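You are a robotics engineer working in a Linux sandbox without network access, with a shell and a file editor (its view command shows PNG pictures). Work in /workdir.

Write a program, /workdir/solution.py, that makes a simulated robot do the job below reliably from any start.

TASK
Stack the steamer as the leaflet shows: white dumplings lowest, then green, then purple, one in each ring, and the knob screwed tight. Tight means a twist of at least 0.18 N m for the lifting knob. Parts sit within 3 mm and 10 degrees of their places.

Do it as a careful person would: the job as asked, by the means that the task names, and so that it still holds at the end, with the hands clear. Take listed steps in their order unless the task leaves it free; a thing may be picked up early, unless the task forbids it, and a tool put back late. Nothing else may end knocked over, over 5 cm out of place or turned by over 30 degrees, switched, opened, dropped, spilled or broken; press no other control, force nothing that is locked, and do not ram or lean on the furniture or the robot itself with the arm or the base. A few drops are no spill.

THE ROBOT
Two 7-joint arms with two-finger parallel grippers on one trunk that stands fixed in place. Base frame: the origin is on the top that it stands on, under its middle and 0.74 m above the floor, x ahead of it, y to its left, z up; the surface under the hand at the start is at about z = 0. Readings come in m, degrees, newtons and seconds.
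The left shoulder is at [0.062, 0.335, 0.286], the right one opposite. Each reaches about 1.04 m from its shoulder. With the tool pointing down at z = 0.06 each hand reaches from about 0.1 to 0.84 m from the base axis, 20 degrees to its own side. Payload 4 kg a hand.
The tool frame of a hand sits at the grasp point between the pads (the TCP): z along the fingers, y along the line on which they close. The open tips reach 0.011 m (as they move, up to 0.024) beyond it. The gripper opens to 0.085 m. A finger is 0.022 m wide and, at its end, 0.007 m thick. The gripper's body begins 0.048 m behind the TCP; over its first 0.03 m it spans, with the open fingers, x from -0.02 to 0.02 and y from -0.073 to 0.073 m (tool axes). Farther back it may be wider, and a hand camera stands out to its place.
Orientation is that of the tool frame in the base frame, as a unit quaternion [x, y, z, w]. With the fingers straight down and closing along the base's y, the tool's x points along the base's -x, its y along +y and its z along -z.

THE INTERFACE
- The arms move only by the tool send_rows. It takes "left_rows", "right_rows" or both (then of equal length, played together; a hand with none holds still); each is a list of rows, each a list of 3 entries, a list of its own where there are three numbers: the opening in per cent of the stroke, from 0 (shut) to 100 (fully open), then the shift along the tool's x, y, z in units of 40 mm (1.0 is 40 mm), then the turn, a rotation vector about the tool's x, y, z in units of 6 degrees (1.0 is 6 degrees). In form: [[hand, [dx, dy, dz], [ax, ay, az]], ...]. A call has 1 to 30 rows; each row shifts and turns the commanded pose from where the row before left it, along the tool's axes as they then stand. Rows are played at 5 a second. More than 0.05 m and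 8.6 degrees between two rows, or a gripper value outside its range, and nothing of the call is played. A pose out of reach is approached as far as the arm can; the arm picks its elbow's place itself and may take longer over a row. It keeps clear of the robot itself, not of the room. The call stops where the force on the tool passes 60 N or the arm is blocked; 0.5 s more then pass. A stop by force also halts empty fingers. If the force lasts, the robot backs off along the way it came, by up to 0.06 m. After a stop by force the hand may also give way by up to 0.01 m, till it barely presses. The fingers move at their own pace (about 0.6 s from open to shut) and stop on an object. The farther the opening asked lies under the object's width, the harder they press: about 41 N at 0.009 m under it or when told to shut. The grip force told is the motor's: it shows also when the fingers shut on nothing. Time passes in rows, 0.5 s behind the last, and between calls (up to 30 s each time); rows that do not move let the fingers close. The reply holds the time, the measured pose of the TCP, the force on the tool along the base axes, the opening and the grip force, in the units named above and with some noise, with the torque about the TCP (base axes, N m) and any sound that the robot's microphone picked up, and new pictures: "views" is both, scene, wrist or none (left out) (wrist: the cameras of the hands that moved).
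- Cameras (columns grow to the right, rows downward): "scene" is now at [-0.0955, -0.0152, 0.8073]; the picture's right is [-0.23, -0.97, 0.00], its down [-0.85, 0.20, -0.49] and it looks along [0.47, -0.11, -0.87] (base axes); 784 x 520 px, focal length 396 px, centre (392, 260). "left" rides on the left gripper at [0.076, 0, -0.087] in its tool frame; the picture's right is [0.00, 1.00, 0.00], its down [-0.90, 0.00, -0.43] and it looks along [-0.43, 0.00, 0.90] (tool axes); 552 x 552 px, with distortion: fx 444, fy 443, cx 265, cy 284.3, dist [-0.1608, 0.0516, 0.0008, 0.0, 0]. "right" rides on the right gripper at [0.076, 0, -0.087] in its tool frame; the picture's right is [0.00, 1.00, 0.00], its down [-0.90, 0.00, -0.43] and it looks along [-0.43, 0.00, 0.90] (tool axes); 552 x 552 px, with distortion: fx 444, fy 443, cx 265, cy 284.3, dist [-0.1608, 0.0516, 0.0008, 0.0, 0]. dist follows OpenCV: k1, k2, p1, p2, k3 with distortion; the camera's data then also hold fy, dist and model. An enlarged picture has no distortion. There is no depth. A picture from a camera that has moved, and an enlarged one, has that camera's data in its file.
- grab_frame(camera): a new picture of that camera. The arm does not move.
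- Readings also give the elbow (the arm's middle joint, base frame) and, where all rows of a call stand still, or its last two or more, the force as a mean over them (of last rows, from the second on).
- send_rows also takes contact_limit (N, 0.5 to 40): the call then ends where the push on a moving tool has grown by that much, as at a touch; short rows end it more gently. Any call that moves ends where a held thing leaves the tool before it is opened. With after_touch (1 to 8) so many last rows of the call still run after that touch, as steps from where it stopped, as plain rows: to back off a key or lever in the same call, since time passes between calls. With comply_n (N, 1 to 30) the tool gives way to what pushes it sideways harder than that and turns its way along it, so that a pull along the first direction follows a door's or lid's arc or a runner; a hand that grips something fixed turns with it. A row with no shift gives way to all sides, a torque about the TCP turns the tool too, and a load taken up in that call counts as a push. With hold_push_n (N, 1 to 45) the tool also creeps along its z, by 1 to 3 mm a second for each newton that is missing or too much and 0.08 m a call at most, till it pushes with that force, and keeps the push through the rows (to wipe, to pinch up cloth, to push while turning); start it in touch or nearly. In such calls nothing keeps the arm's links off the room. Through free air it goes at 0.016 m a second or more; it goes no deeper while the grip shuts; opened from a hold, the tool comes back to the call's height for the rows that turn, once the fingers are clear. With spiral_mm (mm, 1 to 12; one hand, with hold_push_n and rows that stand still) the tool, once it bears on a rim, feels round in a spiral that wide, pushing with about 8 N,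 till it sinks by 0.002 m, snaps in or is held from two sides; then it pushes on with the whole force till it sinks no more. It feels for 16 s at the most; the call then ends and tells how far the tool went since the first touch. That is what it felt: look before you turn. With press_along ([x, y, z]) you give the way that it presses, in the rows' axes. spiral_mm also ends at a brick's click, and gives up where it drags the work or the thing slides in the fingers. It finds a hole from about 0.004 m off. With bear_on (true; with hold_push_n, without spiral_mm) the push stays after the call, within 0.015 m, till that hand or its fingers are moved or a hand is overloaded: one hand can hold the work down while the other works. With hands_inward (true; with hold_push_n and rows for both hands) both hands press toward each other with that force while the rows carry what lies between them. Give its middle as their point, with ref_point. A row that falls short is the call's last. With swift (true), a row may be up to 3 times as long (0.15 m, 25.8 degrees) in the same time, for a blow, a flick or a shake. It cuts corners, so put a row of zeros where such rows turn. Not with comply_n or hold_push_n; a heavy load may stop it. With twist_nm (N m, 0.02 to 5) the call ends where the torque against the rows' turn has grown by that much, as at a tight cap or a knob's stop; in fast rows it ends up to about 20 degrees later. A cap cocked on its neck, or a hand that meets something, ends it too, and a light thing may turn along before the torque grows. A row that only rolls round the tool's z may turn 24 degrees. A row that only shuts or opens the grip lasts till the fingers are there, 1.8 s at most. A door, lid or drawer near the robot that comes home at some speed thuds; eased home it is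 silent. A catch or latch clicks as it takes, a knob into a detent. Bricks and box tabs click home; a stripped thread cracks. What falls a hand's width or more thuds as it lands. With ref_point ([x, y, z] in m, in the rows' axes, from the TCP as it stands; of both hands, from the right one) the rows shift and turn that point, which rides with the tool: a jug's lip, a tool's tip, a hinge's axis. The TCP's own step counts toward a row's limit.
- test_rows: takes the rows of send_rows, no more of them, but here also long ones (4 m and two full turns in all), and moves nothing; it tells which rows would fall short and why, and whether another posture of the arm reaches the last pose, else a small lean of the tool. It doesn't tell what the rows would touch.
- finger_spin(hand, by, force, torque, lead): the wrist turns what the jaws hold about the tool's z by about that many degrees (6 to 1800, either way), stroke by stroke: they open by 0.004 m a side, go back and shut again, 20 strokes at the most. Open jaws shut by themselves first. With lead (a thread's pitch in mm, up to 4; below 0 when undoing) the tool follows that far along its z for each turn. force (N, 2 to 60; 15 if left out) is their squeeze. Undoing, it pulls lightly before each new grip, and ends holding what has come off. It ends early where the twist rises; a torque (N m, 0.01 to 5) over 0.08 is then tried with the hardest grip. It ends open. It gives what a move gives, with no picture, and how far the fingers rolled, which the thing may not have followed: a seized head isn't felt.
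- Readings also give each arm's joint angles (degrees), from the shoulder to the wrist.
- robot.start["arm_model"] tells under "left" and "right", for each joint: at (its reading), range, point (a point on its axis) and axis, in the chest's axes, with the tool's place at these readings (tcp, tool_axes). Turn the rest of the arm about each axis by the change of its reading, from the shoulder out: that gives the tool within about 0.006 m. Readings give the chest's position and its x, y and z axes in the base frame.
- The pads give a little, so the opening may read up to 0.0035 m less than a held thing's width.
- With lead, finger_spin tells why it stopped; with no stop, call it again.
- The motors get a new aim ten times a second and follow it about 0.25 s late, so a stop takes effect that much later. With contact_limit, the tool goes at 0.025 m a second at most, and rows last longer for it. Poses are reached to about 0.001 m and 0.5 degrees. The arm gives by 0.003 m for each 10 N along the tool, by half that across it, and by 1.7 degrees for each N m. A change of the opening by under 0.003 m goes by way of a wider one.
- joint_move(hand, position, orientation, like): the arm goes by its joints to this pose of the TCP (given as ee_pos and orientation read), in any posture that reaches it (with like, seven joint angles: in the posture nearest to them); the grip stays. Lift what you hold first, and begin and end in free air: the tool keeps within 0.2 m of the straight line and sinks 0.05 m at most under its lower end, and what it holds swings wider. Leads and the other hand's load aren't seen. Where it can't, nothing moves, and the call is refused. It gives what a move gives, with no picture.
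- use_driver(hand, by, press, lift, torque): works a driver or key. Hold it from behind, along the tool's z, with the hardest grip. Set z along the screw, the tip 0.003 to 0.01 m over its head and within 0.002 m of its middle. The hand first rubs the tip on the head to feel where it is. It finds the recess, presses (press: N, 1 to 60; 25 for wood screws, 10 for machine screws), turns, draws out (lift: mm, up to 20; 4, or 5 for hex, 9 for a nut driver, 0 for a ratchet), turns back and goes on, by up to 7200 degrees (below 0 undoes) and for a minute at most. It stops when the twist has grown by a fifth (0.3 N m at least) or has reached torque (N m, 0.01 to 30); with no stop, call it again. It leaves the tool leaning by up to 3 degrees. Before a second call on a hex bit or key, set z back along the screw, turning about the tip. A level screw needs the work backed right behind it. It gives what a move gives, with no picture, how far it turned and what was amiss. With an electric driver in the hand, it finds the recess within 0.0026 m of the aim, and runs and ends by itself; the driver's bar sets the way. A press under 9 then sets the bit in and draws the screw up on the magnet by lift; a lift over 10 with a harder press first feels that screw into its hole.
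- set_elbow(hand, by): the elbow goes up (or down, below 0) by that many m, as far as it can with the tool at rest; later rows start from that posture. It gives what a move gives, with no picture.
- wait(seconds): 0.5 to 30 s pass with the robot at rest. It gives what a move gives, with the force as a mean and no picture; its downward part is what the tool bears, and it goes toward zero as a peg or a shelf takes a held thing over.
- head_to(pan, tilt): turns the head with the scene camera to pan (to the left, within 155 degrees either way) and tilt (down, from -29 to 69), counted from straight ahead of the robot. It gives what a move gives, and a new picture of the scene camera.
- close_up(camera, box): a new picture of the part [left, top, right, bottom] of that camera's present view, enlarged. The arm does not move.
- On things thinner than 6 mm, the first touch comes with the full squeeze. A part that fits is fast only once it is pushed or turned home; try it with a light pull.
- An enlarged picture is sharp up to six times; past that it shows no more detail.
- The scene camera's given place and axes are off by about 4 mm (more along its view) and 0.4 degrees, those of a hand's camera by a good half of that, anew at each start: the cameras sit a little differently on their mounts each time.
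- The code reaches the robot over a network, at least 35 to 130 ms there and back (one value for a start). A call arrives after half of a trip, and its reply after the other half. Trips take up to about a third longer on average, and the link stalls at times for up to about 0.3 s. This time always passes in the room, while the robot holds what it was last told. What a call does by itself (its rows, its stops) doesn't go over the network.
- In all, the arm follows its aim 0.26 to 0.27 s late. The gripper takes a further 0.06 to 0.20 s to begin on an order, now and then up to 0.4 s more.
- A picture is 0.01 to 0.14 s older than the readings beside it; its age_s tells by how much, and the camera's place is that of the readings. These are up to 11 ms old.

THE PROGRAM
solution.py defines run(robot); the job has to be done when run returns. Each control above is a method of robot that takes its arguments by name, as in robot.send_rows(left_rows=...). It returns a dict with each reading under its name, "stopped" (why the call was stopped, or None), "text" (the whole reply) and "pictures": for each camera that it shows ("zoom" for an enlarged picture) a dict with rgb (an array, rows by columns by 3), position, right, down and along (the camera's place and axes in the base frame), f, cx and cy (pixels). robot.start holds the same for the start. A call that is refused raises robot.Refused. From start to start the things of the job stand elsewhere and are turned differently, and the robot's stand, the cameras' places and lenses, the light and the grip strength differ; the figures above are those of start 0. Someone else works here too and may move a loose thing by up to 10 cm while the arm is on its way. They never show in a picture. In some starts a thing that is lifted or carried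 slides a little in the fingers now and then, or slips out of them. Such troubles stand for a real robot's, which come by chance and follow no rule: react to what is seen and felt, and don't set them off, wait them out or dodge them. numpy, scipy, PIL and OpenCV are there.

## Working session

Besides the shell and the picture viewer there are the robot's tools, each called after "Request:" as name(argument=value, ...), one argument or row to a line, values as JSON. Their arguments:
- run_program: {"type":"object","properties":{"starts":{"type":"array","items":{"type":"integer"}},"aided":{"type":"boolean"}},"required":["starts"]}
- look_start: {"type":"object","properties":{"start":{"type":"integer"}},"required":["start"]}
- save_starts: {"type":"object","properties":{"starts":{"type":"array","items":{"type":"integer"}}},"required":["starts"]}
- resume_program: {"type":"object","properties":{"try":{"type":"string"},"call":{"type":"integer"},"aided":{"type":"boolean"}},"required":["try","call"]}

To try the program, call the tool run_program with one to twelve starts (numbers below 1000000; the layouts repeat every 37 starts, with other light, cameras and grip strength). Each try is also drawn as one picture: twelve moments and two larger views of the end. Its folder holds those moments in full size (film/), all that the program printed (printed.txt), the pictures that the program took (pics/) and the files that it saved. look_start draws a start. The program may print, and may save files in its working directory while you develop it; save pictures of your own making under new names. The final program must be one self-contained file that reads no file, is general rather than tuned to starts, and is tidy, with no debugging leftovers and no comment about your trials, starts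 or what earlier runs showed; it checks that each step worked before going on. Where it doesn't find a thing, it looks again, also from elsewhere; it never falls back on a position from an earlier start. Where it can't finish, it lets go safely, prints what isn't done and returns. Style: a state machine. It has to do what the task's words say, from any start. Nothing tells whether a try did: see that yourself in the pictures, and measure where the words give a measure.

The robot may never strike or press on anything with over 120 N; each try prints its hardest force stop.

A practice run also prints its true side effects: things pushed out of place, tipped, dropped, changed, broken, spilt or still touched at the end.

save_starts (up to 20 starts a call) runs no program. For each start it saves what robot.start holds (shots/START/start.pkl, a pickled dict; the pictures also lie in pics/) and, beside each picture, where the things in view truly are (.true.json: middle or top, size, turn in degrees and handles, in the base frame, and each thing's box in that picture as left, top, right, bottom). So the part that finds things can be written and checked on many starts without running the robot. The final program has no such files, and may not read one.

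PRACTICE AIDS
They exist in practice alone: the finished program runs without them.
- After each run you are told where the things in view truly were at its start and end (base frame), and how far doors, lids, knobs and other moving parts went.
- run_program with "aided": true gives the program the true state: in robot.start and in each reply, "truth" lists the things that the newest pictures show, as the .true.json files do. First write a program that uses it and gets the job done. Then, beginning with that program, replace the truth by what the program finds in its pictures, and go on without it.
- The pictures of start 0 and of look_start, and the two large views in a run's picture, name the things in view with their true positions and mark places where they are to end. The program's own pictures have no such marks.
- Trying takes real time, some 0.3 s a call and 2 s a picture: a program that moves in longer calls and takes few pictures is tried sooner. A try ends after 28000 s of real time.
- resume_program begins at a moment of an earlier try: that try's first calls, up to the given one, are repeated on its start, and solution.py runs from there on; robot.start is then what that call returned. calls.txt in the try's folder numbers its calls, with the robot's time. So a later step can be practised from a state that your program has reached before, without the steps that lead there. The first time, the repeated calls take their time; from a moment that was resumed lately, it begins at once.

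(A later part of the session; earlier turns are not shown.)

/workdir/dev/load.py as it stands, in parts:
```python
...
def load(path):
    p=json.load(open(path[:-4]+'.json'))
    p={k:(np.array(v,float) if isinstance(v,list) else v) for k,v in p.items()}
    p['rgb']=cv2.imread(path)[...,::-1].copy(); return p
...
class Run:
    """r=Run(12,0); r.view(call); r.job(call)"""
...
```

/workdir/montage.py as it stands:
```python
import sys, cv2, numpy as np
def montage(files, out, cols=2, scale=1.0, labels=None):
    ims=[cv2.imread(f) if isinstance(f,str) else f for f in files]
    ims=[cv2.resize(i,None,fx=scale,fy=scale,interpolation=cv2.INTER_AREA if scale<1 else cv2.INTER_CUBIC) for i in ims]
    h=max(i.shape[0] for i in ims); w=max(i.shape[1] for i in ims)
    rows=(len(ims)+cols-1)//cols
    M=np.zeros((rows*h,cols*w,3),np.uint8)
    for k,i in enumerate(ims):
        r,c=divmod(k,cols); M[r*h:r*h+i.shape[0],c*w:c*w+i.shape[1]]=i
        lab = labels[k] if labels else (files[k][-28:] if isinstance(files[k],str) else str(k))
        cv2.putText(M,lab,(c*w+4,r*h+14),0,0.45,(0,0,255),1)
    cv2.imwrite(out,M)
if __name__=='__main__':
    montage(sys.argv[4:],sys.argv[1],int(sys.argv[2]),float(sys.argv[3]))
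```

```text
                                                                                                                                                                                                                                                                                                                                                                                                                                                                                                                                                                                                                                                                                                                                                                                                                                                                                                                                                                                                                                                                                                                                                                                                                                                                                                                                                                                                                                                                                                                                                                                                                                                                                                                                                                                                                                                                                                                                                                                                                                                                                                                                                                                                                                                                                                                                                                                                                                                                                   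                                                                                    
END stacked 19 clock 1161.5

start 48: the program ran to its end; ended at 1117 s after 694 calls; force stops 0; side effects: none; picture: runs/031_start48/film.png
truly, at the start (base frame, m): steamer stand middle [0.355, -0.222, 0.093], turned -98.0 degrees; steaming plate middle [0.466, 0.162, 0.013], turned -70.0 degrees; white dumpling middle [0.483, -0.268, 0.015], turned -8.0 degrees; white dumpling middle [0.497, -0.637, 0.015], turned -22.0 degrees; white dumpling middle [0.482, -0.506, 0.019], turned 133.0 degrees; white dumpling middle [0.615, -0.51, 0.015], turned -19.0 degrees; spacer sleeve middle [0.326, -0.072, 0.02], turned 178.0 degrees; steaming plate middle [0.466, -0.004, 0.013], turned -35.0 degrees; green dumpling middle [0.135, -0.129, 0.015], turned -76.0 degrees; green dumpling middle [0.352, -0.381, 0.019], turned -24.0 degrees; green dumpling middle [0.251, -0.465, 0.019], turned -72.0 degrees; spacer sleeve middle [0.212, -0.236, 0.016], turned 130.0 degrees; steaming plate middle [0.3, 0.162, 0.013], turned -90.0 degrees; purple dumpling middle [0.297, -0.641, 0.015], turned 50.0 degrees; purple dumpling middle [0.461, -0.348, 0.019], turned 22.0 degrees; spacer sleeve middle [0.24, -0.104, 0.016], turned -1.0 degrees
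truly, at the end (base frame, m): steamer stand middle [0.355, -0.222, 0.093], turned -98.0 degrees; steaming plate middle [0.355, -0.222, 0.132], turned -99.0 degrees; white dumpling middle [0.309, -0.217, 0.046], turned -149.0 degrees; white dumpling middle [0.349, -0.268, 0.046], turned 22.0 degrees; steaming plate middle [0.355, -0.222, 0.036], turned -98.0 degrees; green dumpling middle [0.311, -0.215, 0.094], turned 134.0 degrees; green dumpling middle [0.349, -0.266, 0.094], turned -135.0 degrees; steaming plate middle [0.355, -0.222, 0.084], turned -98.0 degrees; purple dumpling middle [0.401, -0.229, 0.142], turned 70.0 degrees; purple dumpling middle [0.31, -0.215, 0.142], turned -119.0 degrees; purple dumpling middle [0.361, -0.177, 0.142], turned 13.0 degrees; purple dumpling middle [0.349, -0.267, 0.142], turned 159.0 degrees; spacer sleeve middle [0.355, -0.223, 0.156], turned -12.0 degrees; lifting knob middle [0.355, -0.222, 0.184], turned -20.0 degrees; rice cooker heat dial middle [0.411, 0.57, 0.222], turned to 210.0 degrees (shut 210.0, open 0.0); rice cooker lid middle [0.541, 0.57, 0.385], turned -90.0 degrees
truly, parts that move: rice cooker heat dial turns from 210 (shut) to 0 (open) degrees: 210 at the start, 210 to 210 on the way, 210 at the end
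                                                                                                                                                                                                                                                                                                                                                                                                                                                                                                                                                                                                                                                                                                                                                                                                                                                                                                                                                                                                                                                                                                                                                                                                                                                                                                                                                                                                                                                                                                                                                                                                                                                                                                                                                                                                                                                                                                                                                                                                                                                                                                                                                                                                                                                                                                                                                                                                                                                                                                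                                                                       
END stacked 19 clock 1116.6

start 49: the program ran to its end; ended at 1013 s after 627 calls; force stops 0; side effects: none; picture: runs/031_start49/film.png
truly, at the start (base frame, m): steamer stand middle [0.344, -0.016, 0.093], turned -85.0 degrees; steaming plate middle [0.466, 0.362, 0.013], turned -70.0 degrees; white dumpling middle [0.178, -0.147, 0.015], turned -92.0 degrees; white dumpling middle [0.411, -0.145, 0.019], turned -120.0 degrees; white dumpling middle [0.522, -0.445, 0.015], turned -126.0 degrees; white dumpling middle [0.612, -0.299, 0.015], turned 94.0 degrees; spacer sleeve middle [0.479, 0.018, 0.016], turned -175.0 degrees; steaming plate middle [0.466, 0.196, 0.013], turned -35.0 degrees; green dumpling middle [0.175, 0.011, 0.015], turned 162.0 degrees; green dumpling middle [0.522, -0.076, 0.015], turned 38.0 degrees; green dumpling middle [0.218, -0.4, 0.015], turned 139.0 degrees; green dumpling middle [0.534, -0.016, 0.015], turned -92.0 degrees; spacer sleeve middle [0.143, -0.055, 0.016], turned -155.0 degrees; steaming plate middle [0.3, 0.362, 0.013], turned -90.0 degrees; purple dumpling middle [0.486, -0.303, 0.019], turned 21.0 degrees; purple dumpling middle [0.326, -0.144, 0.019], turned 29.0 degrees
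truly, at the end (base frame, m): steamer stand middle [0.344, -0.015, 0.093], turned -85.0 degrees; steaming plate middle [0.344, -0.015, 0.132], turned 4.0 degrees; white dumpling middle [0.296, -0.02, 0.046], turned -1.0 degrees; white dumpling middle [0.348, -0.061, 0.046], turned 69.0 degrees; steaming plate middle [0.344, -0.016, 0.084], turned -86.0 degrees; green dumpling middle [0.299, -0.018, 0.094], turned 13.0 degrees; steaming plate middle [0.344, -0.015, 0.036], turned -175.0 degrees; purple dumpling middle [0.34, 0.031, 0.142], turned -19.0 degrees; purple dumpling middle [0.347, -0.06, 0.142], turned 17.0 degrees; purple dumpling middle [0.3, -0.019, 0.142], turned -120.0 degrees; purple dumpling middle [0.388, -0.011, 0.142], turned -27.0 degrees; spacer sleeve middle [0.344, -0.016, 0.156], turned 58.0 degrees; lifting knob middle [0.344, -0.015, 0.184], turned -125.0 degrees
                                                                                                                                                                                                                                                                                                                                                                                                                                                                                                                                                                                                                                                                                                                                                                                                                                                                                                                                                                                                                                                                                                                                                                                                                                                                                                                                                                                                                                                                                                                                                    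                                                                                                                                                                                                                                                                                                                                                                                                                                                                                                                                                                                                                                                                                                                                                                                                                                                                                                                                                                                                                   
END stacked 19 clock 1013.1

start 52: the program ran to its end; ended at 1002 s after 643 calls; force stops 0; side effects: none; picture: runs/031_start52/film.png
truly, at the start (base frame, m): steamer stand middle [0.353, -0.029, 0.093], turned -92.0 degrees; steaming plate middle [0.466, 0.362, 0.013], turned -70.0 degrees; white dumpling middle [0.213, 0.016, 0.015], turned -152.0 degrees; white dumpling middle [0.386, -0.402, 0.015], turned 82.0 degrees; white dumpling middle [0.437, -0.159, 0.019], turned 83.0 degrees; white dumpling middle [0.349, -0.265, 0.019], turned -58.0 degrees; spacer sleeve middle [0.278, 0.258, 0.02], turned -46.0 degrees; steaming plate middle [0.466, 0.196, 0.013], turned -35.0 degrees; green dumpling middle [0.525, -0.092, 0.015], turned 89.0 degrees; green dumpling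 middle [0.51, -0.443, 0.015], turned -82.0 degrees; green dumpling middle [0.148, -0.086, 0.015], turned 175.0 degrees; green dumpling middle [0.646, -0.267, 0.015], turned 146.0 degrees; spacer sleeve middle [0.151, 0.009, 0.016], turned -2.0 degrees; steaming plate middle [0.3, 0.362, 0.013], turned -90.0 degrees; purple dumpling middle [0.518, -0.014, 0.015], turned 85.0 degrees; purple dumpling middle [0.175, -0.272, 0.015], turned 105.0 degrees
truly, at the end (base frame, m): steamer stand middle [0.353, -0.029, 0.093], turned -92.0 degrees; steaming plate middle [0.352, -0.028, 0.132], turned -4.0 degrees; white dumpling middle [0.307, -0.029, 0.046], turned -159.0 degrees; white dumpling middle [0.352, -0.076, 0.046], turned -131.0 degrees; spacer sleeve middle [0.352, -0.029, 0.156], turned -34.0 degrees; steaming plate middle [0.352, -0.029, 0.036], turned -91.0 degrees; green dumpling middle [0.306, -0.027, 0.094], turned 44.0 degrees; steaming plate middle [0.353, -0.029, 0.084], turned 178.0 degrees; purple dumpling middle [0.355, 0.017, 0.142], turned 38.0 degrees; purple dumpling middle [0.35, -0.075, 0.142], turned -19.0 degrees; purple dumpling middle [0.399, -0.03, 0.142], turned -76.0 degrees; purple dumpling middle [0.306, -0.026, 0.142], turned 172.0 degrees; lifting knob middle [0.353, -0.029, 0.184], turned 55.0 degrees
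                                                                                                                                                                                                                                                                                                                                                                                                                                                                                                                                                                                                                                                                                                                                                                                                                                                                                                                                                                                                                                                                                                                                                                                                                                                                                                                                                                                                                                                                                                                                                                                                                                                                                                                                                                                                                                                                                                                                                                                                                                                                                                                                                                                                                                                                                                                                                                                                                                                                                                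                                                                       
END stacked 19 clock 1002.5

start 53: the program ran to its end; ended at 562 s after 319 calls; force stops 0; side effects: none; picture: runs/031_start53/film.png
truly, at the start (base frame, m): steamer stand middle [0.364, -0.016, 0.093], turned -88.0 degrees; steaming plate middle [0.466, 0.362, 0.013], turned -70.0 degrees; white dumpling middle [0.375, -0.25, 0.019], turned 97.0 degrees; white dumpling middle [0.277, -0.431, 0.015], turned 35.0 degrees; white dumpling middle [0.444, -0.145, 0.019], turned 75.0 degrees; white dumpling middle [0.155, -0.208, 0.015], turned -131.0 degrees; spacer sleeve middle [0.339, 0.185, 0.02], turned -97.0 degrees; steaming plate middle [0.466, 0.196, 0.013], turned -35.0 degrees; green dumpling middle [0.208, -0.016, 0.015], turned -37.0 degrees; green dumpling middle [0.486, -0.313, 0.019], turned 157.0 degrees; green dumpling middle [0.337, -0.179, 0.019], turned -179.0 degrees; green dumpling middle [0.208, -0.083, 0.015], turned 166.0 degrees; spacer sleeve middle [0.2, 0.087, 0.016], turned 168.0 degrees; steaming plate middle [0.3, 0.362, 0.013], turned -90.0 degrees; purple dumpling middle [0.662, -0.279, 0.015], turned -139.0 degrees; purple dumpling middle [0.526, -0.407, 0.015], turned -176.0 degrees
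truly, at the end (base frame, m): steamer stand middle [0.364, -0.016, 0.093], turned -88.0 degrees; steaming plate middle [0.466, 0.362, 0.013], turned -70.0 degrees; white dumpling middle [0.41, -0.015, 0.046], turned 98.0 degrees; white dumpling middle [0.366, -0.064, 0.046], turned -50.0 degrees; white dumpling middle [0.319, -0.018, 0.046], turned 168.0 degrees; white dumpling middle [0.155, -0.208, 0.015], turned -131.0 degrees; spacer sleeve middle [0.339, 0.185, 0.02], turned -97.0 degrees; steaming plate middle [0.466, 0.196, 0.013], turned -35.0 degrees; green dumpling middle [0.208, -0.016, 0.015], turned -37.0 degrees; green dumpling middle [0.486, -0.313, 0.019], turned 157.0 degrees; green dumpling middle [0.337, -0.179, 0.019], turned -178.0 degrees; green dumpling middle [0.208, -0.083, 0.015], turned 166.0 degrees; spacer sleeve middle [0.2, 0.087, 0.016], turned 168.0 degrees; steaming plate middle [0.364, -0.016, 0.037], turned -178.0 degrees; purple dumpling middle [0.662, -0.279, 0.015], turned -139.0 degrees; purple dumpling middle [0.526, -0.407, 0.015], turned -176.0 degrees
                                                                                                                                                                                                                                                                                                                                                                                                                                                                                                                                                                                                                                                                                                                                                                                                                                                                                                                                                                                                                                                                                                                                                                                                                                                                                                                                   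                                                                                                                                                                                                                                                                                                                                                                                                                                                                                                                                                                                                                                                                                                                                                                                                                                                                                                                                                                                                                                                                                                                                                                                                                                      
END stacked 4 clock 561.6

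start 54: the program ran to its end; ended at 1164 s after 678 calls; force stops 0; side effects: none; picture: runs/031_start54/film.png
truly, at the start (base frame, m): steamer stand middle [0.341, -0.221, 0.093], turned -84.0 degrees; steaming plate middle [0.466, 0.162, 0.013], turned -70.0 degrees; white dumpling middle [0.257, -0.484, 0.019], turned 101.0 degrees; white dumpling middle [0.162, -0.372, 0.015], turned 172.0 degrees; white dumpling middle [0.343, -0.531, 0.019], turned 161.0 degrees; white dumpling middle [0.197, -0.564, 0.015], turned 11.0 degrees; spacer sleeve middle [0.323, -0.015, 0.02], turned -53.0 degrees; steaming plate middle [0.466, -0.004, 0.013], turned -35.0 degrees; green dumpling middle [0.493, -0.252, 0.015], turned 132.0 degrees; green dumpling middle [0.321, -0.344, 0.019], turned -20.0 degrees; green dumpling middle [0.516, -0.606, 0.015], turned 92.0 degrees; green dumpling middle [0.335, -0.438, 0.019], turned 106.0 degrees; spacer sleeve middle [0.174, 0.013, 0.016], turned -172.0 degrees; steaming plate middle [0.3, 0.162, 0.013], turned -90.0 degrees; purple dumpling middle [0.268, -0.422, 0.019], turned 115.0 degrees; purple dumpling middle [0.486, -0.439, 0.019], turned -55.0 degrees
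truly, at the end (base frame, m): steamer stand middle [0.341, -0.221, 0.093], turned -83.0 degrees; steaming plate middle [0.341, -0.221, 0.132], turned -175.0 degrees; white dumpling middle [0.295, -0.225, 0.046], turned -94.0 degrees; white dumpling middle [0.346, -0.267, 0.046], turned -172.0 degrees; white dumpling middle [0.337, -0.175, 0.046], turned 122.0 degrees; steaming plate middle [0.341, -0.221, 0.036], turned -173.0 degrees; green dumpling middle [0.345, -0.266, 0.094], turned -13.0 degrees; green dumpling middle [0.295, -0.226, 0.094], turned -100.0 degrees; green dumpling middle [0.337, -0.174, 0.094], turned -143.0 degrees; spacer sleeve middle [0.34, -0.221, 0.156], turned -122.0 degrees; steaming plate middle [0.341, -0.221, 0.084], turned -84.0 degrees; purple dumpling middle [0.387, -0.216, 0.142], turned 151.0 degrees; purple dumpling middle [0.344, -0.267, 0.142], turned -108.0 degrees; purple dumpling middle [0.296, -0.224, 0.142], turned -62.0 degrees; purple dumpling middle [0.337, -0.175, 0.142], turned 112.0 degrees; lifting knob middle [0.341, -0.221, 0.184], turned -176.0 degrees
                                                                                                                                                                                                                                                                                                                                                                                                                                                                                                                                                                                                                                                                                                                                                                                                                                                                                                                                                                                                                                                                                                                                                                                                                                                                                                                       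                                                                                                                                                                                                                                                                                                                                                                                                                                                                                                                                                                                                                                                                                                                                                                                                                                                                                                                                                                                                                                                                                                                                                                                                                                                
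END stacked 19 clock 1164.0

start 55: the program ran to its end; ended at 952 s after 613 calls; force stops 0; side effects: none; picture: runs/031_start55/film.png
truly, at the start (base frame, m): steamer stand middle [0.394, -0.109, 0.093], turned -13.0 degrees; steaming plate middle [0.466, 0.262, 0.013], turned -70.0 degrees; white dumpling middle [0.538, -0.138, 0.015], turned 77.0 degrees; white dumpling middle [0.168, -0.246, 0.015], turned 88.0 degrees; white dumpling middle [0.229, -0.068, 0.015], turned 176.0 degrees; white dumpling middle [0.588, -0.391, 0.015], turned -161.0 degrees; spacer sleeve middle [0.2, 0.134, 0.016], turned 32.0 degrees; steaming plate middle [0.466, 0.096, 0.013], turned -35.0 degrees; green dumpling middle [0.349, -0.256, 0.019], turned -148.0 degrees; green dumpling middle [0.51, -0.406, 0.019], turned -115.0 degrees; green dumpling middle [0.425, -0.518, 0.015], turned -169.0 degrees; spacer sleeve middle [0.53, -0.083, 0.016], turned 103.0 degrees; steaming plate middle [0.3, 0.262, 0.013], turned -90.0 degrees; purple dumpling middle [0.337, -0.417, 0.019], turned 66.0 degrees; purple dumpling middle [0.258, -0.427, 0.019], turned 72.0 degrees; purple dumpling middle [0.355, -0.336, 0.019], turned -146.0 degrees
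truly, at the end (base frame, m): steamer stand middle [0.394, -0.109, 0.093], turned -13.0 degrees; steaming plate middle [0.394, -0.109, 0.132], turned -14.0 degrees; white dumpling middle [0.35, -0.098, 0.046], turned 57.0 degrees; white dumpling middle [0.384, -0.153, 0.046], turned -114.0 degrees; spacer sleeve middle [0.394, -0.109, 0.156], turned 78.0 degrees; steaming plate middle [0.394, -0.109, 0.036], turned -13.0 degrees; green dumpling middle [0.384, -0.153, 0.094], turned -44.0 degrees; green dumpling middle [0.351, -0.097, 0.094], turned -89.0 degrees; steaming plate middle [0.394, -0.109, 0.084], turned 167.0 degrees; purple dumpling middle [0.349, -0.097, 0.142], turned -158.0 degrees; purple dumpling middle [0.406, -0.066, 0.142], turned 140.0 degrees; purple dumpling middle [0.439, -0.12, 0.142], turned -116.0 degrees; purple dumpling middle [0.382, -0.154, 0.142], turned -63.0 degrees; lifting knob middle [0.394, -0.109, 0.184], turned -70.0 degrees; rice cooker heat dial middle [0.411, 0.67, 0.222], turned to 210.0 degrees (shut 210.0, open 0.0); rice cooker lid middle [0.541, 0.67, 0.385], turned -90.0 degrees
truly, parts that move: rice cooker heat dial turns from 210 (shut) to 0 (open) degrees: 210 at the start, 210 to 210 on the way, 210 at the end
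                                                                                                                                                                                                                                                                                                                                                                                                                                                                                                                                                                                                                                                                                                                                                                                                                                                                                                                                                                                                                                                                                                                                                                                                                                                                                                                                                                                                                                                                                                                                                                                                                                                                                                                                                                                                                                                                                                                                                                                                                                                                                                                                                                                                                                                                                                                                                                                                                                                                                                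                                                                        
END stacked 19 clock 951.7

start 56: the program ran to its end; ended at 971 s after 642 calls; force stops 0; side effects: none; picture: runs/031_start56/film.png
truly, at the start (base frame, m): steamer stand middle [0.365, -0.02, 0.093], turned -87.0 degrees; steaming plate middle [0.466, 0.362, 0.013], turned -70.0 degrees; white dumpling middle [0.593, -0.275, 0.015], turned -51.0 degrees; white dumpling middle [0.172, -0.302, 0.015], turned 97.0 degrees; white dumpling middle [0.527, -0.406, 0.015], turned 84.0 degrees; white dumpling middle [0.248, -0.415, 0.015], turned 45.0 degrees; spacer sleeve middle [0.319, 0.199, 0.02], turned -66.0 degrees; steaming plate middle [0.466, 0.196, 0.013], turned -35.0 degrees; green dumpling middle [0.532, -0.093, 0.015], turned -22.0 degrees; green dumpling middle [0.317, -0.324, 0.019], turned -103.0 degrees; green dumpling middle [0.152, -0.109, 0.015], turned 82.0 degrees; green dumpling middle [0.528, -0.02, 0.015], turned -100.0 degrees; spacer sleeve middle [0.474, 0.059, 0.016], turned -11.0 degrees; steaming plate middle [0.3, 0.362, 0.013], turned -90.0 degrees; purple dumpling middle [0.497, -0.222, 0.019], turned -140.0 degrees; purple dumpling middle [0.404, -0.396, 0.015], turned -80.0 degrees
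truly, at the end (base frame, m): steamer stand middle [0.365, -0.02, 0.093], turned -87.0 degrees; steaming plate middle [0.365, -0.02, 0.132], turned -88.0 degrees; white dumpling middle [0.367, -0.068, 0.046], turned -21.0 degrees; white dumpling middle [0.319, -0.022, 0.046], turned -165.0 degrees; spacer sleeve middle [0.365, -0.02, 0.156], turned -33.0 degrees; steaming plate middle [0.365, -0.02, 0.084], turned -87.0 degrees; green dumpling middle [0.32, -0.023, 0.094], turned -49.0 degrees; steaming plate middle [0.365, -0.02, 0.036], turned -178.0 degrees; purple dumpling middle [0.366, -0.066, 0.142], turned 147.0 degrees; purple dumpling middle [0.364, 0.025, 0.142], turned -63.0 degrees; purple dumpling middle [0.32, -0.019, 0.142], turned 29.0 degrees; purple dumpling middle [0.411, -0.017, 0.142], turned -81.0 degrees; lifting knob middle [0.365, -0.02, 0.184], turned 117.0 degrees
                                                                                                                                                                                                                                                                                                                                                                                                                                                                                                                                                                                                                                                                                                                                                                                                                                                                                                                                                                                                                                                                                                                                                                                                                                                                                                                                                                                                                                                                                                                                                  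                                                                                                                                                                                                                                                                                                                                                                                                                                                                                                                                                                                                                                                                                                                                                                                                                                                                                                                                                                                                                      
END stacked 19 clock 970.8
```

```bash
cd /workdir; python notable.py 31 | cut -c1-230 | grep -v "^   [^|]*| c .*send_rows.*torque" | head -230
```

```text
== 031_start38
   #37 take_stock  | stand [ 0.3742 -0.2246 0. ] 83.8 {'plate': 3, 'white ': 3, 'green ': 3, 'purple': 4, 'sleeve': 3, 'knob': 1}
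    [ 56.2] #45 put_aside
    [ 88.7] #70 put_aside
   #104 calibrate left plate | T 115 right hand would fall short: row 5, 6 (row 5: joint 6 at its end (1 is at the shoulder); short by 0.03 m and 1.0 degrees; no clear posture reaches the last pose from here; it does with the tool
   #167 approach right white | sight 170 True [ 0.1426 -0.3819 0. ] d [1.9737 6.6204] ('white du', [0.144, -0.382, 0.015], 88.0, 0)
   #190 choose left white | pick left white dumpling [ 0.1428 -0.3827 0. ] grip [ 30. -35.] cost 18.8 rest cpu 6.1
   #190 approach left white | T 195 left hand would fall short: row 23, 24 (row 23: the arm would meet the robot's body; short by 0.016 m and 0.0 degrees; no clear posture reaches the last pose from here)
   #195 choose right white | pick right white dumpling [ 0.1428 -0.3827 0. ] grip [-30. -40.] cost 17.0 rest ASIDE cpu 6.1
   #201 grasp right white | sight 203 False [ 0.142 -0.3817 0. ] d [0. 0.] ('white du', [0.144, -0.382, 0.015], 88.0, 0)
    [ 305.5] #203 search
   #203 search right white | stand [ 0.3734 -0.2245 0. ] 84.0 {'plate': 2, 'white ': 1, 'green ': 4, 'purple': 4, 'sleeve': 3, 'knob': 1}
   #214 choose right white | pick right white dumpling [ 0.144 -0.383 0. ] grip [-30. -40.] cost 16.8 rest ASIDE cpu 5.0
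   #220 grasp right white | sight 222 False [ 0.1425 -0.3823 0. ] d [0. 0.] ('white du', [0.144, -0.382, 0.015], 88.0, 0)
    [ 340.5] #222 search
   #222 search right white | stand [ 0.3734 -0.2245 0. ] 84.0 {'plate': 2, 'white ': 1, 'green ': 4, 'purple': 4, 'sleeve': 3, 'knob': 1}
   #229 examine right white | rests 243 3 white dumpling (array([ 0.1438, -0.3813, 0. ]), 0, 0.0, np.float32(0.9715822)) ('white du', [0.144, -0.382, 0.015], 88.0, 0)
   #243 choose right white | pick right white dumpling [ 0.1438 -0.3813 0. ] grip [150. 45.] cost 16.2 ASIDE cpu 6.3
    [ 406.7] #257 put_aside
   #264 examine right white | rests 273 3 white dumpling (array([ 0.3103, -0.0225, 0.004 ]), 0, 0.0, np.float32(1.0297781)) ('white du', [0.311, -0.022, 0.019], -123.0, 0)
   #453 inspect left sleeve | stacked 12 stand [ 0.3737 -0.2248 0. ] 84.0 offs [0.8, 2.0, 1.9, 1.2] loose on it []
   #619 screw_tight right knob | knob height 622 0.17830316189553327
   #619 screw_tight right knob | knob height 700 0.17240600653326027
   #704 finish right knob | The steamer is stacked and its knob is tight.
   #704 finish right knob | END stacked 19 clock 1128.4
== 031_start39
   #34 take_stock  | stand [ 0.2962 -0.0506 0. ] 2.0 {'plate': 3, 'white ': 2, 'green ': 3, 'purple': 4, 'sleeve': 3, 'knob': 1}
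   #41 grasp left plate | gap 46 left [ 0.264 0.777 0.098 -0.009 0.023 0.075 0.121]
   #41 grasp left plate | gap 47 left [ 0.266 0.776 0.098 -0.009 0.023 0.077 0.123]
   #50 thread_on left plate | felt 32.5 off [-0.4941 -0.9023]
    [ 254.9] #160 search
   #160 search right white | stand [ 0.2956 -0.051 0. ] 2.3 {'plate': 2, 'white ': 1, 'green ': 3, 'purple': 4, 'sleeve': 3, 'knob': 1}
   #164 approach right white | sight 171 True [0.0875 0.0116 0. ] d [-0.9697 -5.9713] ('white du', [0.088, 0.012, 0.015], 85.0, 0)
   #492 choose right sleeve | pick right sleeve [ 0.1479 -0.0508 0. ] grip [195. 0.] cost 14.8 ASIDE cpu 1.9
    [ 774.0] #506 put_aside
   #554 set_knob right knob | felt 2.4 off [ 0.23 -0.3742]
   #564 screw_tight right knob | knob height 567 0.17880536850389994
   #564 screw_tight right knob | knob height 653 0.17310671479451925
   #662 finish right knob | The steamer is stacked and its knob is tight.
   #662 finish right knob | END stacked 19 clock 1098.2
== 031_start41
   #229 thread_on right plate | held 230 True [-2.9014 -0.0389 -0.1856] tilt 0.8 turn 3.1
   #405 set_in_ring left purple | felt None off [-0.3241 0.0485]
   #474 choose left purple | pick left purple dumpling [ 0.1961 -0.1739 0.004 ] grip [-210. -25.] cost 21.4 cpu 5.1
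   #494 inspect left purple | stacked 17 stand [0.3534 0.1394 0. ] -1.0 offs [1.7, 0.8, 2.1, 1.9] loose on it []
   #514 inspect left sleeve | stacked 18 stand [0.3537 0.1394 0. ] -1.1 offs [1.8, 0.8, 2.0, 1.8] loose on it []
   #517 choose right knob | pick right knob [0.2382 0.2876 0.004 ] grip [90. 20.] cost 12.5 rest ASIDE cpu 6.1
    [ 835.8] #533 put_aside
   #537 inspect right knob | stacked 18 stand [0.3531 0.1396 0. ] -1.1 offs [1.8, 0.8, 2.1, 1.9] loose on it []
   #569 screw_tight right knob | knob height 572 0.17855017286115515
   #569 screw_tight right knob | knob height 653 0.17262559564309998
   #661 finish right knob | The steamer is stacked and its knob is tight.
   #661 finish right knob | END stacked 19 clock 1095.8
== 031_start46
   #36 take_stock  | stand [0.3639 0.1463 0. ] 8.0 {'plate': 3, 'white ': 4, 'green ': 4, 'purple': 4, 'sleeve': 2, 'knob': 1}
   #121 set_in_ring right white | felt None off [ 0.8044 -0.3186]
   #246 approach left green | sight 249 True [ 0.2006 -0.021 0. ] d [10.7834 -6.2014] ('green du', [0.201, -0.02, 0.015], 103.0, 0)
   #307 set_in_ring left green | felt None off [0.3607 1.1427]
   #525 choose right knob | pick right knob [0.1572 0.3035 0. ] grip [-30. -20.] cost 13.2 rest ASIDE cpu 5.5
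   #539 carry right knob | c 542 send_rows right [0.224, 0.0923, 0.0932] F [0.4, -0.1, -0.3] M [-0.01, 0.06, 0.04] op 0.0001 22.9 stopped in row 14 (right hand): the held thing left the tool {}
   #539 carry right knob | RAISED Slipped()
    [ 827.3] #542 recover
   #544 inspect right knob | gap 547 right [ 0.412 -0. 0.902 0.892 0.936 0.424 0.454]
   #544 inspect right knob | LEANT 547 [('the right upper arm leant on something, up to 60 N', '')]
   #544 inspect right knob | c 547 joint_move right [0.298, -0.1802, 0.3996] F [1.2, 0.1, -0.7] M [0.0, 0.05, 0.01] op 0.0519 0.1 stopped (right hand): the arm was blocked (upper arm on something outs {'the right upper arm leant 
   #544 inspect right knob | RAISED Hindered('stopped (right hand): the arm was blocked (upper arm on something outside); the commanded pose is now the measured one')
    [ 838.1] #547 recover
   #547 recover right knob | LEANT 550 [('the right upper arm leant on something, up to 30 N', '')]
    [ 848.7] #554 search
   #554 search right knob | stand [0.3641 0.1458 0. ] 8.5 {'plate': 0, 'white ': 0, 'green ': 0, 'purple': 0, 'sleeve': 0, 'knob': 1}
   #558 examine right knob | rests 575 3 knob (array([0.1567, 0.1536, 0. ]), 0, 0.0, np.float32(0.9173569)) ('lifting ', [0.157, 0.153, 0.012], -151.0, 180)
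   #591 set_knob right knob | felt 7.0 off [-0.1046 -0.4247]
    [ 936.3] #598 put_aside
   #609 examine right knob | rests 630 3 knob (array([0.2303, 0.0823, 0. ]), 0, 0.0, np.float32(0.93358237)) ('white du', [0.32, 0.139, 0.046], 53.0, 0)
   #642 set_knob right knob | felt 6.9 off [ 0.8806 -0.6699]
    [1045.4] #652 put_aside
   #663 examine right knob | rests 684 3 knob (array([0.2287, 0.0837, 0. ]), 0, 0.0, np.float32(0.91868234)) ('white du', [0.32, 0.139, 0.046], 53.0, 0)
   #695 set_knob right knob | felt 6.9 off [ 0.3678 -0.2559]
    [1147.1] #702 put_aside
   #713 examine right knob | rests 734 3 knob (array([0.2296, 0.0824, 0. ]), 0, 0.0, np.float32(0.9288035)) ('white du', [0.32, 0.139, 0.046], 53.0, 0)
   #745 set_knob right knob | felt 7.1 off [-0.4082 -0.6687]
    [1249.4] #752 put_aside
   #764 examine right knob | rests 785 3 knob (array([0.2311, 0.084 , 0. ]), 0, 0.0, np.float32(0.9306775)) ('white du', [0.32, 0.139, 0.046], 53.0, 0)
   #799 set_knob right knob | felt 7.0 off [-0.5542 -0.5008]
    [1360.3] #808 put_aside
   #818 examine right knob | rests 839 3 knob (array([0.2298, 0.0817, 0. ]), 0, 0.0, np.float32(0.926991)) ('white du', [0.32, 0.139, 0.046], 53.0, 0)
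   #852 set_knob right knob | felt 6.9 off [-0.8207 -0.6123]
    [1463.5] #862 put_aside
   #874 examine right knob | rests 895 3 knob (array([0.2293, 0.0824, 0. ]), 0, 0.0, np.float32(0.9311462)) ('white du', [0.32, 0.139, 0.046], 53.0, 0)
   #908 set_knob right knob | felt 7.0 off [ 0.0472 -0.3887]
    [1572.6] #915 put_aside
   #927 examine right knob | rests 943 3 knob (array([ 0.3104, -0.0367, 0.004 ]), 0, 0.0, np.float32(0.98080915)) ('white du', [0.37, 0.101, 0.046], 64.0, 0)
   #952 carry left knob | RAISED CannotFinish('could not carry a part to its place')
   #952 carry left knob | Stopped: could not carry a part to its place.
    [1630.5] #952 give_up
   #952 give_up left knob | felt 4.0 off [-0.3 0.2]
   #957 finish left knob | Not done: knob.
   #957 finish left knob | END stacked 18 clock 1643.4
== 031_start47
   #191 inspect right white | stacked 4 stand [ 0.3536 -0.0218 0. ] 7.1 offs [1.1, 0.3, 0.5] loose on it [('white dumpling', 2.2)]
   #198 choose left white | pick left white dumpling [ 0.3572 -0.0679 0.03 ] grip [-90. -20.] cost 12.8 ASIDE cpu 2.5
    [ 318.6] #210 put_aside
   #262 thread_on left sleeve | felt 63.5 off [ 0.2765 -1.0659]
   #485 set_in_ring right purple | felt None off [0.3664 0.6567]
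   #526 carry right purple | c 528 send_rows right [0.4421, -0.4422, 0.2423] F [-0.4, -0.7, 0.8] M [-0.01, 0.03, 0.0] op 0.0342 0.0 stopped in row 10 (right hand): the held thing left the tool {'heard': 'thud'}
   #526 carry right purple | RAISED Slipped()
    [ 773.5] #528 recover
   #537 examine right purple | rests 554 3 purple dumpling (array([ 0.4343, -0.4347, 0. ]), 0, 0.0, np.float32(0.9436879)) ('purple d', [0.434, -0.434, 0.015], -95.0, 0)
   #633 screw_tight right knob | knob height 636 0.17844274546498767
   #633 screw_tight right knob | knob height 728 0.17222362023210627
   #737 finish right knob | The steamer is stacked and its knob is tight.
   #737 finish right knob | END stacked 19 clock 1161.5
== 031_start48
   #34 take_stock  | stand [ 0.3548 -0.2222 0. ] 82.2 {'plate': 3, 'white ': 4, 'green ': 3, 'purple': 2, 'sleeve': 3, 'knob': 1}
    [ 68.5] #49 put_aside
   #85 calibrate left plate | T 96 right hand would fall short: row 5, 6 (row 5: joint 6 at its end (1 is at the shoulder); short by 0.027 m and 0.0 degrees; no clear posture reaches the last pose from here; it does with the tool 
   #118 set_in_ring right white | felt None off [-0.3635 0.4843]
   #174 choose right white | pick right white dumpling [ 0.4969 -0.6372 0. ] grip [-120. 0.] cost 12.5 ASIDE cpu 3.4
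    [ 272.3] #185 put_aside
   #282 set_in_ring right green | felt None off [ 0.7237 -0.3445]
   #324 set_in_ring right green | felt None off [0.6563 0.4106]
   #424 set_in_ring right purple | felt None off [ 0.4887 -0.4171]
   #467 set_in_ring right purple | felt None off [0.938 0.2509]
    [ 731.0] #485 put_aside
   #495 choose right purple | pick right purple dumpling [ 0.1395 -0.394 0. ] grip [-15. -35.] cost 10.1 rest cpu 0.5
   #509 set_in_ring right purple | felt None off [ 0.6259 -0.5198]
   #523 choose left sleeve | pick left sleeve [ 0.2397 -0.1035 0. ] grip [-120. 50.] cost 10.4 rest cpu 0.8
   #529 grasp left sleeve | gap 534 left [0.284 0.672 0.091 0.01 0.089 0.246 0.269]
   #529 grasp left sleeve | gap 535 left [0.283 0.676 0.091 0.009 0.089 0.247 0.269]
   #547 choose left knob | pick left knob [ 0.1035 -0.0129 0. ] grip [-180. 45.] cost 13.6 ASIDE cpu 1.8
    [ 848.8] #558 put_aside
   #597 screw_tight left knob | knob height 600 0.1766438691006842
   #597 screw_tight left knob | knob height 687 0.1735999866858054
   #691 finish left knob | The steamer is stacked and its knob is tight.
   #691 finish left knob | END stacked 19 clock 1116.6
== 031_start49
   #209 thread_on left sleeve | felt 121.5 off [ 0.1311 -0.216 ]
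   #303 inspect left green | stacked 10 stand [ 0.3437 -0.0168 0. ] 4.5 offs [1.1, 1.1, 2.0] loose on it []
   #332 inspect right green | stacked 11 stand [ 0.3435 -0.0167 0. ] 4.5 offs [1.0, 0.8, 1.1, 2.0] loose on it []
   #350 thread_on left sleeve | felt 73.5 off [0.6383 0.0326]
   #456 inspect right purple | stacked 16 stand [ 0.3438 -0.0163 0. ] 4.8 offs [2.0, 0.9, 1.6] loose on it []
   #521 set_knob right knob | felt 6.8 off [0.3841 1.4333]
   #521 set_knob right knob | c 525 send_rows right [0.3436, -0.0161, 0.2066] F [-0.8, -0.5, 1.0] M [0.0, -0.02, 0.01] op 0.0358 39.9 stopped in row 1 (right hand): it sank and bears again, or is held fro {'the right tool went sin
   #530 screw_tight right knob | knob height 533 0.1796959745005746
   #530 screw_tight right knob | knob height 615 0.17270646483369798
   #624 finish right knob | The steamer is stacked and its knob is tight.
   #624 finish right knob | END stacked 19 clock 1013.1
== 031_start52
   #101 inspect right white | stacked 2 stand [ 0.3524 -0.0295 0. ] -1.5 offs [2.0] loose on it []
   #190 inspect right white | stacked 5 stand [ 0.3522 -0.0296 0. ] -1.3 offs [1.4, 1.1, 2.0, 0.2] loose on it []
   #208 thread_on left sleeve | felt 53.8 off [0.1661 0.9257]
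   #217 inspect left sleeve | stacked 6 stand [ 0.3525 -0.029 0. ] -1.3 offs [1.0, 1.5, 2.3, 0.2] loose on it []
   #258 set_in_ring right green | felt None off [-0.0275 -0.1454]
   #505 thread_on right sleeve | felt 26.0 off [0.1699 1.0235]
   #505 thread_on right sleeve | c 509 send_rows right [0.363, -0.0366, 0.177] F [1.8, 0.2, 1.3] M [-0.01, 0.01, -0.03] op 0.022 35.5 stopped in row 1 (right hand): it sank and bears again, or is held fro {'the right tool went sin
   #530 set_knob right knob | felt 6.7 off [-0.2291 -0.98 ]
   #530 set_knob right knob | c 534 send_rows right [0.3547, -0.0291, 0.2074] F [0.2, -0.1, 0.4] M [0.04, 0.01, -0.01] op 0.0359 35.3 stopped in row 1 (right hand): it sank and bears again, or is held fro {'the right tool went sin
   #539 screw_tight right knob | knob height 542 0.17984685143459583
   #539 screw_tight right knob | knob height 631 0.17351727709051856
   #640 finish right knob | The steamer is stacked and its knob is tight.
   #640 finish right knob | END stacked 19 clock 1002.5
== 031_start53
   #136 approach right white | sight 143 True [ 0.1534 -0.209 0. ] d [10.666 -5.6244] ('white du', [0.155, -0.208, 0.015], -131.0, 0)
   #146 grasp right white | sight 148 False [ 0.1537 -0.2096 0. ] d [0. 0.] ('white du', [0.155, -0.208, 0.015], -131.0, 0)
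   #148 approach right white | sight 151 True [ 0.2755 -0.4307 0. ] d [-2.2248 7.5069] ('white du', [0.277, -0.431, 0.015], 35.0, 0)
    [ 265.4] #175 search
   #175 search right white | stand [ 0.3635 -0.0168 0. ] 1.6 {'plate': 2, 'white ': 1, 'green ': 4, 'purple': 4, 'sleeve': 3, 'knob': 1}
   #186 grasp right white | sight 188 False [ 0.1533 -0.2083 0. ] d [0. 0.] ('white du', [0.155, -0.208, 0.015], -131.0, 0)
    [ 285.1] #188 search
   #188 search right white | stand [ 0.3635 -0.0168 0. ] 1.6 {'plate': 2, 'white ': 1, 'green ': 4, 'purple': 4, 'sleeve': 3, 'knob': 1}
   #195 examine right white | rests 209 3 white dumpling (array([ 0.1543, -0.2082, 0. ]), 0, 0.0, np.float32(0.98027676)) ('white du', [0.155, -0.208, 0.015], -131.0, 0)
   #216 grasp right white | sight 218 False [ 0.1533 -0.2093 0. ] d [0. 0.] ('white du', [0.155, -0.208, 0.015], -131.0, 0)
    [ 348.0] #218 search
   #218 search right white | stand [ 0.3635 -0.0168 0. ] 1.6 {'plate': 2, 'white ': 1, 'green ': 4, 'purple': 4, 'sleeve': 3, 'knob': 1}
   #229 examine right white | rests 243 3 white dumpling (array([ 0.1541, -0.2083, 0. ]), 0, 0.0, np.float32(0.97309566)) ('white du', [0.155, -0.208, 0.015], -131.0, 0)
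   #250 grasp right white | sight 252 False [ 0.1532 -0.2092 0. ] d [0. 0.] ('white du', [0.155, -0.208, 0.015], -131.0, 0)
    [ 418.1] #252 search
   #252 search right white | stand [ 0.3635 -0.0168 0. ] 1.6 {'plate': 2, 'white ': 1, 'green ': 4, 'purple': 4, 'sleeve': 3, 'knob': 1}
   #259 examine right white | rests 273 3 white dumpling (array([ 0.1545, -0.2082, 0. ]), 0, 0.0, np.float32(0.9799381)) ('white du', [0.155, -0.208, 0.015], -131.0, 0)
   #280 grasp right white | sight 282 False [ 0.1531 -0.2091 0. ] d [0. 0.] ('white du', [0.155, -0.208, 0.015], -131.0, 0)
    [ 481.3] #282 search
   #282 search right white | stand [ 0.3635 -0.0168 0. ] 1.6 {'plate': 2, 'white ': 1, 'green ': 4, 'purple': 4, 'sleeve': 3, 'knob': 1}
   #293 examine right white | rests 307 3 white dumpling (array([ 0.1543, -0.2082, 0. ]), 0, 0.0, np.float32(0.98421043)) ('white du', [0.155, -0.208, 0.015], -131.0, 0)
   #314 grasp right white | sight 316 False [ 0.1533 -0.2093 0. ] d [0. 0.] ('white du', [0.155, -0.208, 0.015], -131.0, 0)
    [ 554.3] #316 search
   #316 search right white | RAISED CannotFinish('could not find a white dumpling')
   #316 search right white | Stopped: could not find a white dumpling.
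    [ 554.3] #316 give_up
   #316 finish right white | Not done: white dumpling, sleeve, plate, green dumpling, green dumpling, green dumpling, green dumpling, sleeve, plate, purple dumpling, purple dumpling, purple dumpling, purple dumpling, sleeve, knob
   #316 finish right white | END stacked 4 clock 561.6
== 031_start54
   #33 take_stock  | stand [ 0.3406 -0.2216 0. ] 6.6 {'plate': 3, 'white ': 2, 'green ': 4, 'purple': 3, 'sleeve': 3, 'knob': 1}
   #59 calibrate left plate | T 70 right hand would fall short: row 5, 6 (row 5: joint 6 at its end (1 is at the shoulder); short by 0.02 m and 0.0 degrees; no clear posture reaches the last pose from here; it does with the tool t
   #152 choose right white | pick right white dumpling [ 0.1617 -0.3717 0. ] grip [165. 45.] cost 13.5 ASIDE cpu 3.1
    [ 274.5] #163 put_aside
   #323 choose right green | pick right green dumpling [ 0.5167 -0.6065 0. ] grip [60. 0.] cost 12.2 ASIDE cpu 3.3
    [ 554.7] #334 put_aside
   #377 grasp left sleeve | gap 381 left [0.297 0.761 0.096 0.003 0.039 0.177 0.229]
   #377 grasp left sleeve | gap 382 left [0.297 0.764 0.096 0.003 0.039 0.179 0.23 ]
    [ 685.0] #410 put_aside
   #581 screw_tight left knob | knob height 584 0.17618113897042884
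   #581 screw_tight left knob | knob height 671 0.17295677368041987
   #675 finish left knob | The steamer is stacked and its knob is tight.
   #675 finish left knob | END stacked 19 clock 1164.0
== 031_start55
   #35 take_stock  | stand [ 0.394 -0.1087 0. ] 76.6 {'plate': 3, 'white ': 4, 'green ': 3, 'purple': 4, 'sleeve': 3, 'knob': 1}
   #56 calibrate left plate | T 67 right hand would fall short: row 5, 6 (row 5: joint 6 at its end (1 is at the shoulder); short by 0.026 m and 0.0 degrees; no clear posture reaches the last pose from here; it does with the tool 
   #158 carry right white | c 160 send_rows right [0.5863, -0.3888, 0.1571] F [0.3, 0.4, 2.3] M [0.03, 0.1, -0.02] op 0.0341 0.2 stopped in row 8 (right hand): the held thing left the tool {}
   #158 carry right white | RAISED Slipped()
    [ 234.2] #160 recover
   #165 examine right white | rests 175 3 white dumpling (array([ 0.5717, -0.3948, 0. ]), 0, 0.0, np.float32(0.9773225)) ('white du', [0.571, -0.395, 0.015], -163.0, 0)
   #297 inspect right green | stacked 10 stand [ 0.3939 -0.1088 0. ] 77.8 offs [2.0, 1.7, 0.9] loose on it []
   #320 inspect right green | stacked 11 stand [ 0.3936 -0.1089 0. ] 77.9 offs [2.0, 0.8, 1.8, 0.9] loose on it []
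   #344 inspect left sleeve | stacked 12 stand [ 0.3942 -0.1087 0. ] 78.2 offs [2.0, 0.9, 1.9, 0.5] loose on it []
   #505 set_knob left knob | felt 6.7 off [ 0.7966 -0.2242]
   #505 set_knob left knob | c 509 send_rows left [0.3933, -0.1082, 0.2073] F [0.0, 0.0, 1.5] M [0.0, -0.03, -0.05] op 0.0355 26.2 stopped in row 1 (left hand): it sank and bears again, or is held from {'the left tool went since 
   #514 screw_tight left knob | knob height 517 0.17703347432310565
   #514 screw_tight left knob | knob height 602 0.17280333205005483
   #603 inspect left knob | stacked 19 stand [ 0.3939 -0.1092 0. ] 75.9 offs [0.4, 0.9, 2.0, 0.4] loose on it []
   #610 finish left knob | The steamer is stacked and its knob is tight.
   #610 finish left knob | END stacked 19 clock 951.7
== 031_start56
   #278 set_in_ring left green | felt None off [ 0.0782 -1.3353]
   #491 thread_on left sleeve | felt 26.5 off [ 0.6045 -0.8218]
   #491 thread_on left sleeve | c 497 send_rows left [0.3734, -0.0111, 0.1765] F [-0.1, 0.4, 1.6] M [0.02, 0.0, 0.03] op 0.0216 23.4 stopped in row 1 (left hand): it sank and bears again, or is held from {'the left tool went since
   #529 screw_tight left knob | knob height 532 0.1785721557494388
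   #529 screw_tight left knob | knob height 631 0.1731945488053049
   #639 finish left knob | The steamer is stacked and its knob is tight.
   #639 finish left knob | END stacked 19 clock 970.8
```

```bash
cd /workdir; cat > tmp/t40.py <<'E'
exec(open('/workdir/dev/load.py').read())
r=Run(31,53); r2=Run(31,38)
montage([r.files[c] for c in (146,148,186,188)]+[r2.files[c] for c in (201,203,220,222)],'tmp/m1.png',4,0.7,[str(c) for c in (146,148,186,188,201,203,220,222)])
E
python tmp/t40.py; grep -n "#13[0-9]\|#14[0-9]" -A3 runs/031_start53/printed.txt | cut -c1-200 | head -50
```

```text
61:[ 210.1] #136 choose
62-    pick right white dumpling [ 0.1427 -0.2033  0.    ] grip [ 60. -35.] cost 2.4 rest   cpu 0.3
63:[ 210.1] #136 approach
64-    sight 143 True [ 0.1534 -0.209   0.    ] d [10.666  -5.6244] ('white du', [0.155, -0.208, 0.015], -131.0, 0)
65:[ 222.7] #143 choose
66-    pick right white dumpling [ 0.1534 -0.209   0.    ] grip [ 60. -35.] cost 2.2    cpu 0.3
67:[ 222.7] #143 approach
68-    sight 146 True [ 0.1537 -0.2096  0.    ] d [ 0.2502 -0.6247] ('white du', [0.155, -0.208, 0.015], -131.0, 0)
69:[ 224.6] #146 grasp
70-    sight 148 False [ 0.1537 -0.2096  0.    ] d [0. 0.] ('white du', [0.155, -0.208, 0.015], -131.0, 0)
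71:[ 226.5] #148 choose
72-    pick right white dumpling [ 0.2777 -0.4382  0.    ] grip [ 15. -25.] cost 1.7    cpu 0.3
73:[ 226.5] #148 approach
74-    sight 151 True [ 0.2755 -0.4307  0.    ] d [-2.2248  7.5069] ('white du', [0.277, -0.431, 0.015], 35.0, 0)
75-[ 230.7] #151 choose
76-    pick right white dumpling [ 0.2755 -0.4307  0.    ] grip [ 15. -25.] cost 1.2    cpu 0.3
```

```bash
cd /workdir; grep -n "#525 choose" -A40 runs/031_start46/printed.txt | cut -c1-330; sed -n 536,556p runs/031_start46/calls.txt
```

```text
278:[ 795.3] #525 choose
279-    pick right knob [0.1572 0.3035 0.    ] grip [-30. -20.] cost 13.2 rest ASIDE  cpu 5.5
280-[ 795.3] #525 approach
281-    sight 532 True [0.1563 0.3035 0.    ] d [-0.8979 -0.0268] ('white du', [0.357, 0.192, 0.046], 115.0, 0)
282-[ 815.1] #532 grasp
283-    sight 534 True [0.1563 0.3032 0.    ] d [ 0.0368 -0.3214] ('white du', [0.357, 0.192, 0.046], 115.0, 0)
284-   c 538 send_rows right [0.1603, 0.3013, 0.0314] F [0.2, 0.2, -0.2] M [0.01, -0.03, -0.02] op 0.0522 0.0  {} 
285-[ 822.5] #539 carry
286-   c 542 send_rows right [0.224, 0.0923, 0.0932] F [0.4, -0.1, -0.3] M [-0.01, 0.06, 0.04] op 0.0001 22.9 stopped in row 14 (right hand): the held thing left the tool {} 
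287-    RAISED Slipped()
288-[ 827.3] #542 recover
289-[ 829.8] #544 inspect
290-   gap 547 right [ 0.412 -0.     0.902  0.892  0.936  0.424  0.454]
291-   LEANT 547 [('the right upper arm leant on something, up to 60 N', '')]
292-   c 547 joint_move right [0.298, -0.1802, 0.3996] F [1.2, 0.1, -0.7] M [0.0, 0.05, 0.01] op 0.0519 0.1 stopped (right hand): the arm was blocked (upper arm on something outs {'the right upper arm leant on something, up to 60 N': ''} 
293-    RAISED Hindered('stopped (right hand): the arm was blocked (upper arm on something outside); the commanded pose is now the measured one')
294-[ 838.1] #547 recover
295-   LEANT 550 [('the right upper arm leant on something, up to 30 N', '')]
296-[ 843.0] #550 inspect
297-    stacked 18 stand [0.3641 0.1458 0.    ] 8.5 offs [1.8, 0.4, 0.6, 0.4] loose on it []
298-[ 848.7] #554 choose
299-[ 848.7] #554 search
300-    stand [0.3641 0.1458 0.    ] 8.5 {'plate': 0, 'white ': 0, 'green ': 0, 'purple': 0, 'sleeve': 0, 'knob': 1}
301-[ 852.0] #558 choose
302-[ 852.0] #558 examine
303-    rests 575 3 knob (array([0.1567, 0.1536, 0.    ]), 0, 0.0, np.float32(0.9173569)) ('lifting ', [0.157, 0.153, 0.012], -151.0, 180)
304-[ 884.8] #575 choose
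305-    pick right knob [0.1567 0.1536 0.    ] grip [-0.  0.] cost 2.0 rest   cpu 0.3
306-[ 884.8] #575 approach
307-    sight 582 True [0.1567 0.1536 0.    ] d [-0.0659 -0.0138] ('lifting ', [0.157, 0.153, 0.012], -151.0, 180)
308-[ 899.0] #582 grasp
309-    sight 584 True [0.1568 0.1531 0.    ] d [ 0.1761 -0.4687] ('lifting ', [0.157, 0.153, 0.012], -151.0, 180)
310-   c 587 send_rows right [0.1567, 0.154, 0.029] F [0.6, -0.1, -0.6] M [0.04, 0.01, 0.02] op 0.0518 0.0  {} 
311-[ 906.3] #588 carry
312-[ 911.4] #591 set_knob
313-   c 593 send_rows right [0.3631, 0.1454, 0.215] F [0.0, -0.6, 1.0] M [0.0, 0.01, 0.0] op 0.0345 27.2 stopped in row 4 (right hand): TOUCH {} 
314-    felt 7.0 off [-0.1046 -0.4247]
315-   c 594 send_rows right [0.363, 0.1462, 0.215] F [-0.8, 1.1, 5.3] M [0.0, 0.01, -0.02] op 0.0345 27.7  {'the right tool went since the first touch': [0.0001, 0.0007, 0.0]} 
316-[ 932.5] #595 carry
317-[ 936.3] #598 put_aside
318-   c 599 send_rows right [0.2299, 0.0817, 0.0326] F [0.8, 0.5, 0.1] M [0.0, -0.01, -0.01] op 0.0345 27.8  {} 
536 818.4 s send_rows
537 819.1 s send_rows
538 821.3 s send_rows
539 822.5 s send_rows
540 822.7 s test_rows
541 824.1 s send_rows
542 827.3 s send_rows
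543 828.4 s send_rows
544 829.8 s send_rows
545 830.1 s test_rows
546 832.0 s send_rows
547 838.1 s joint_move
548 838.2 s test_rows
549 839.0 s send_rows
550 843.0 s joint_move
551 845.8 s joint_move
552 845.9 s test_rows
553 848.7 s send_rows
554 848.8 s grab_frame
555 850.4 s head_to
556 850.5 s close_up
```

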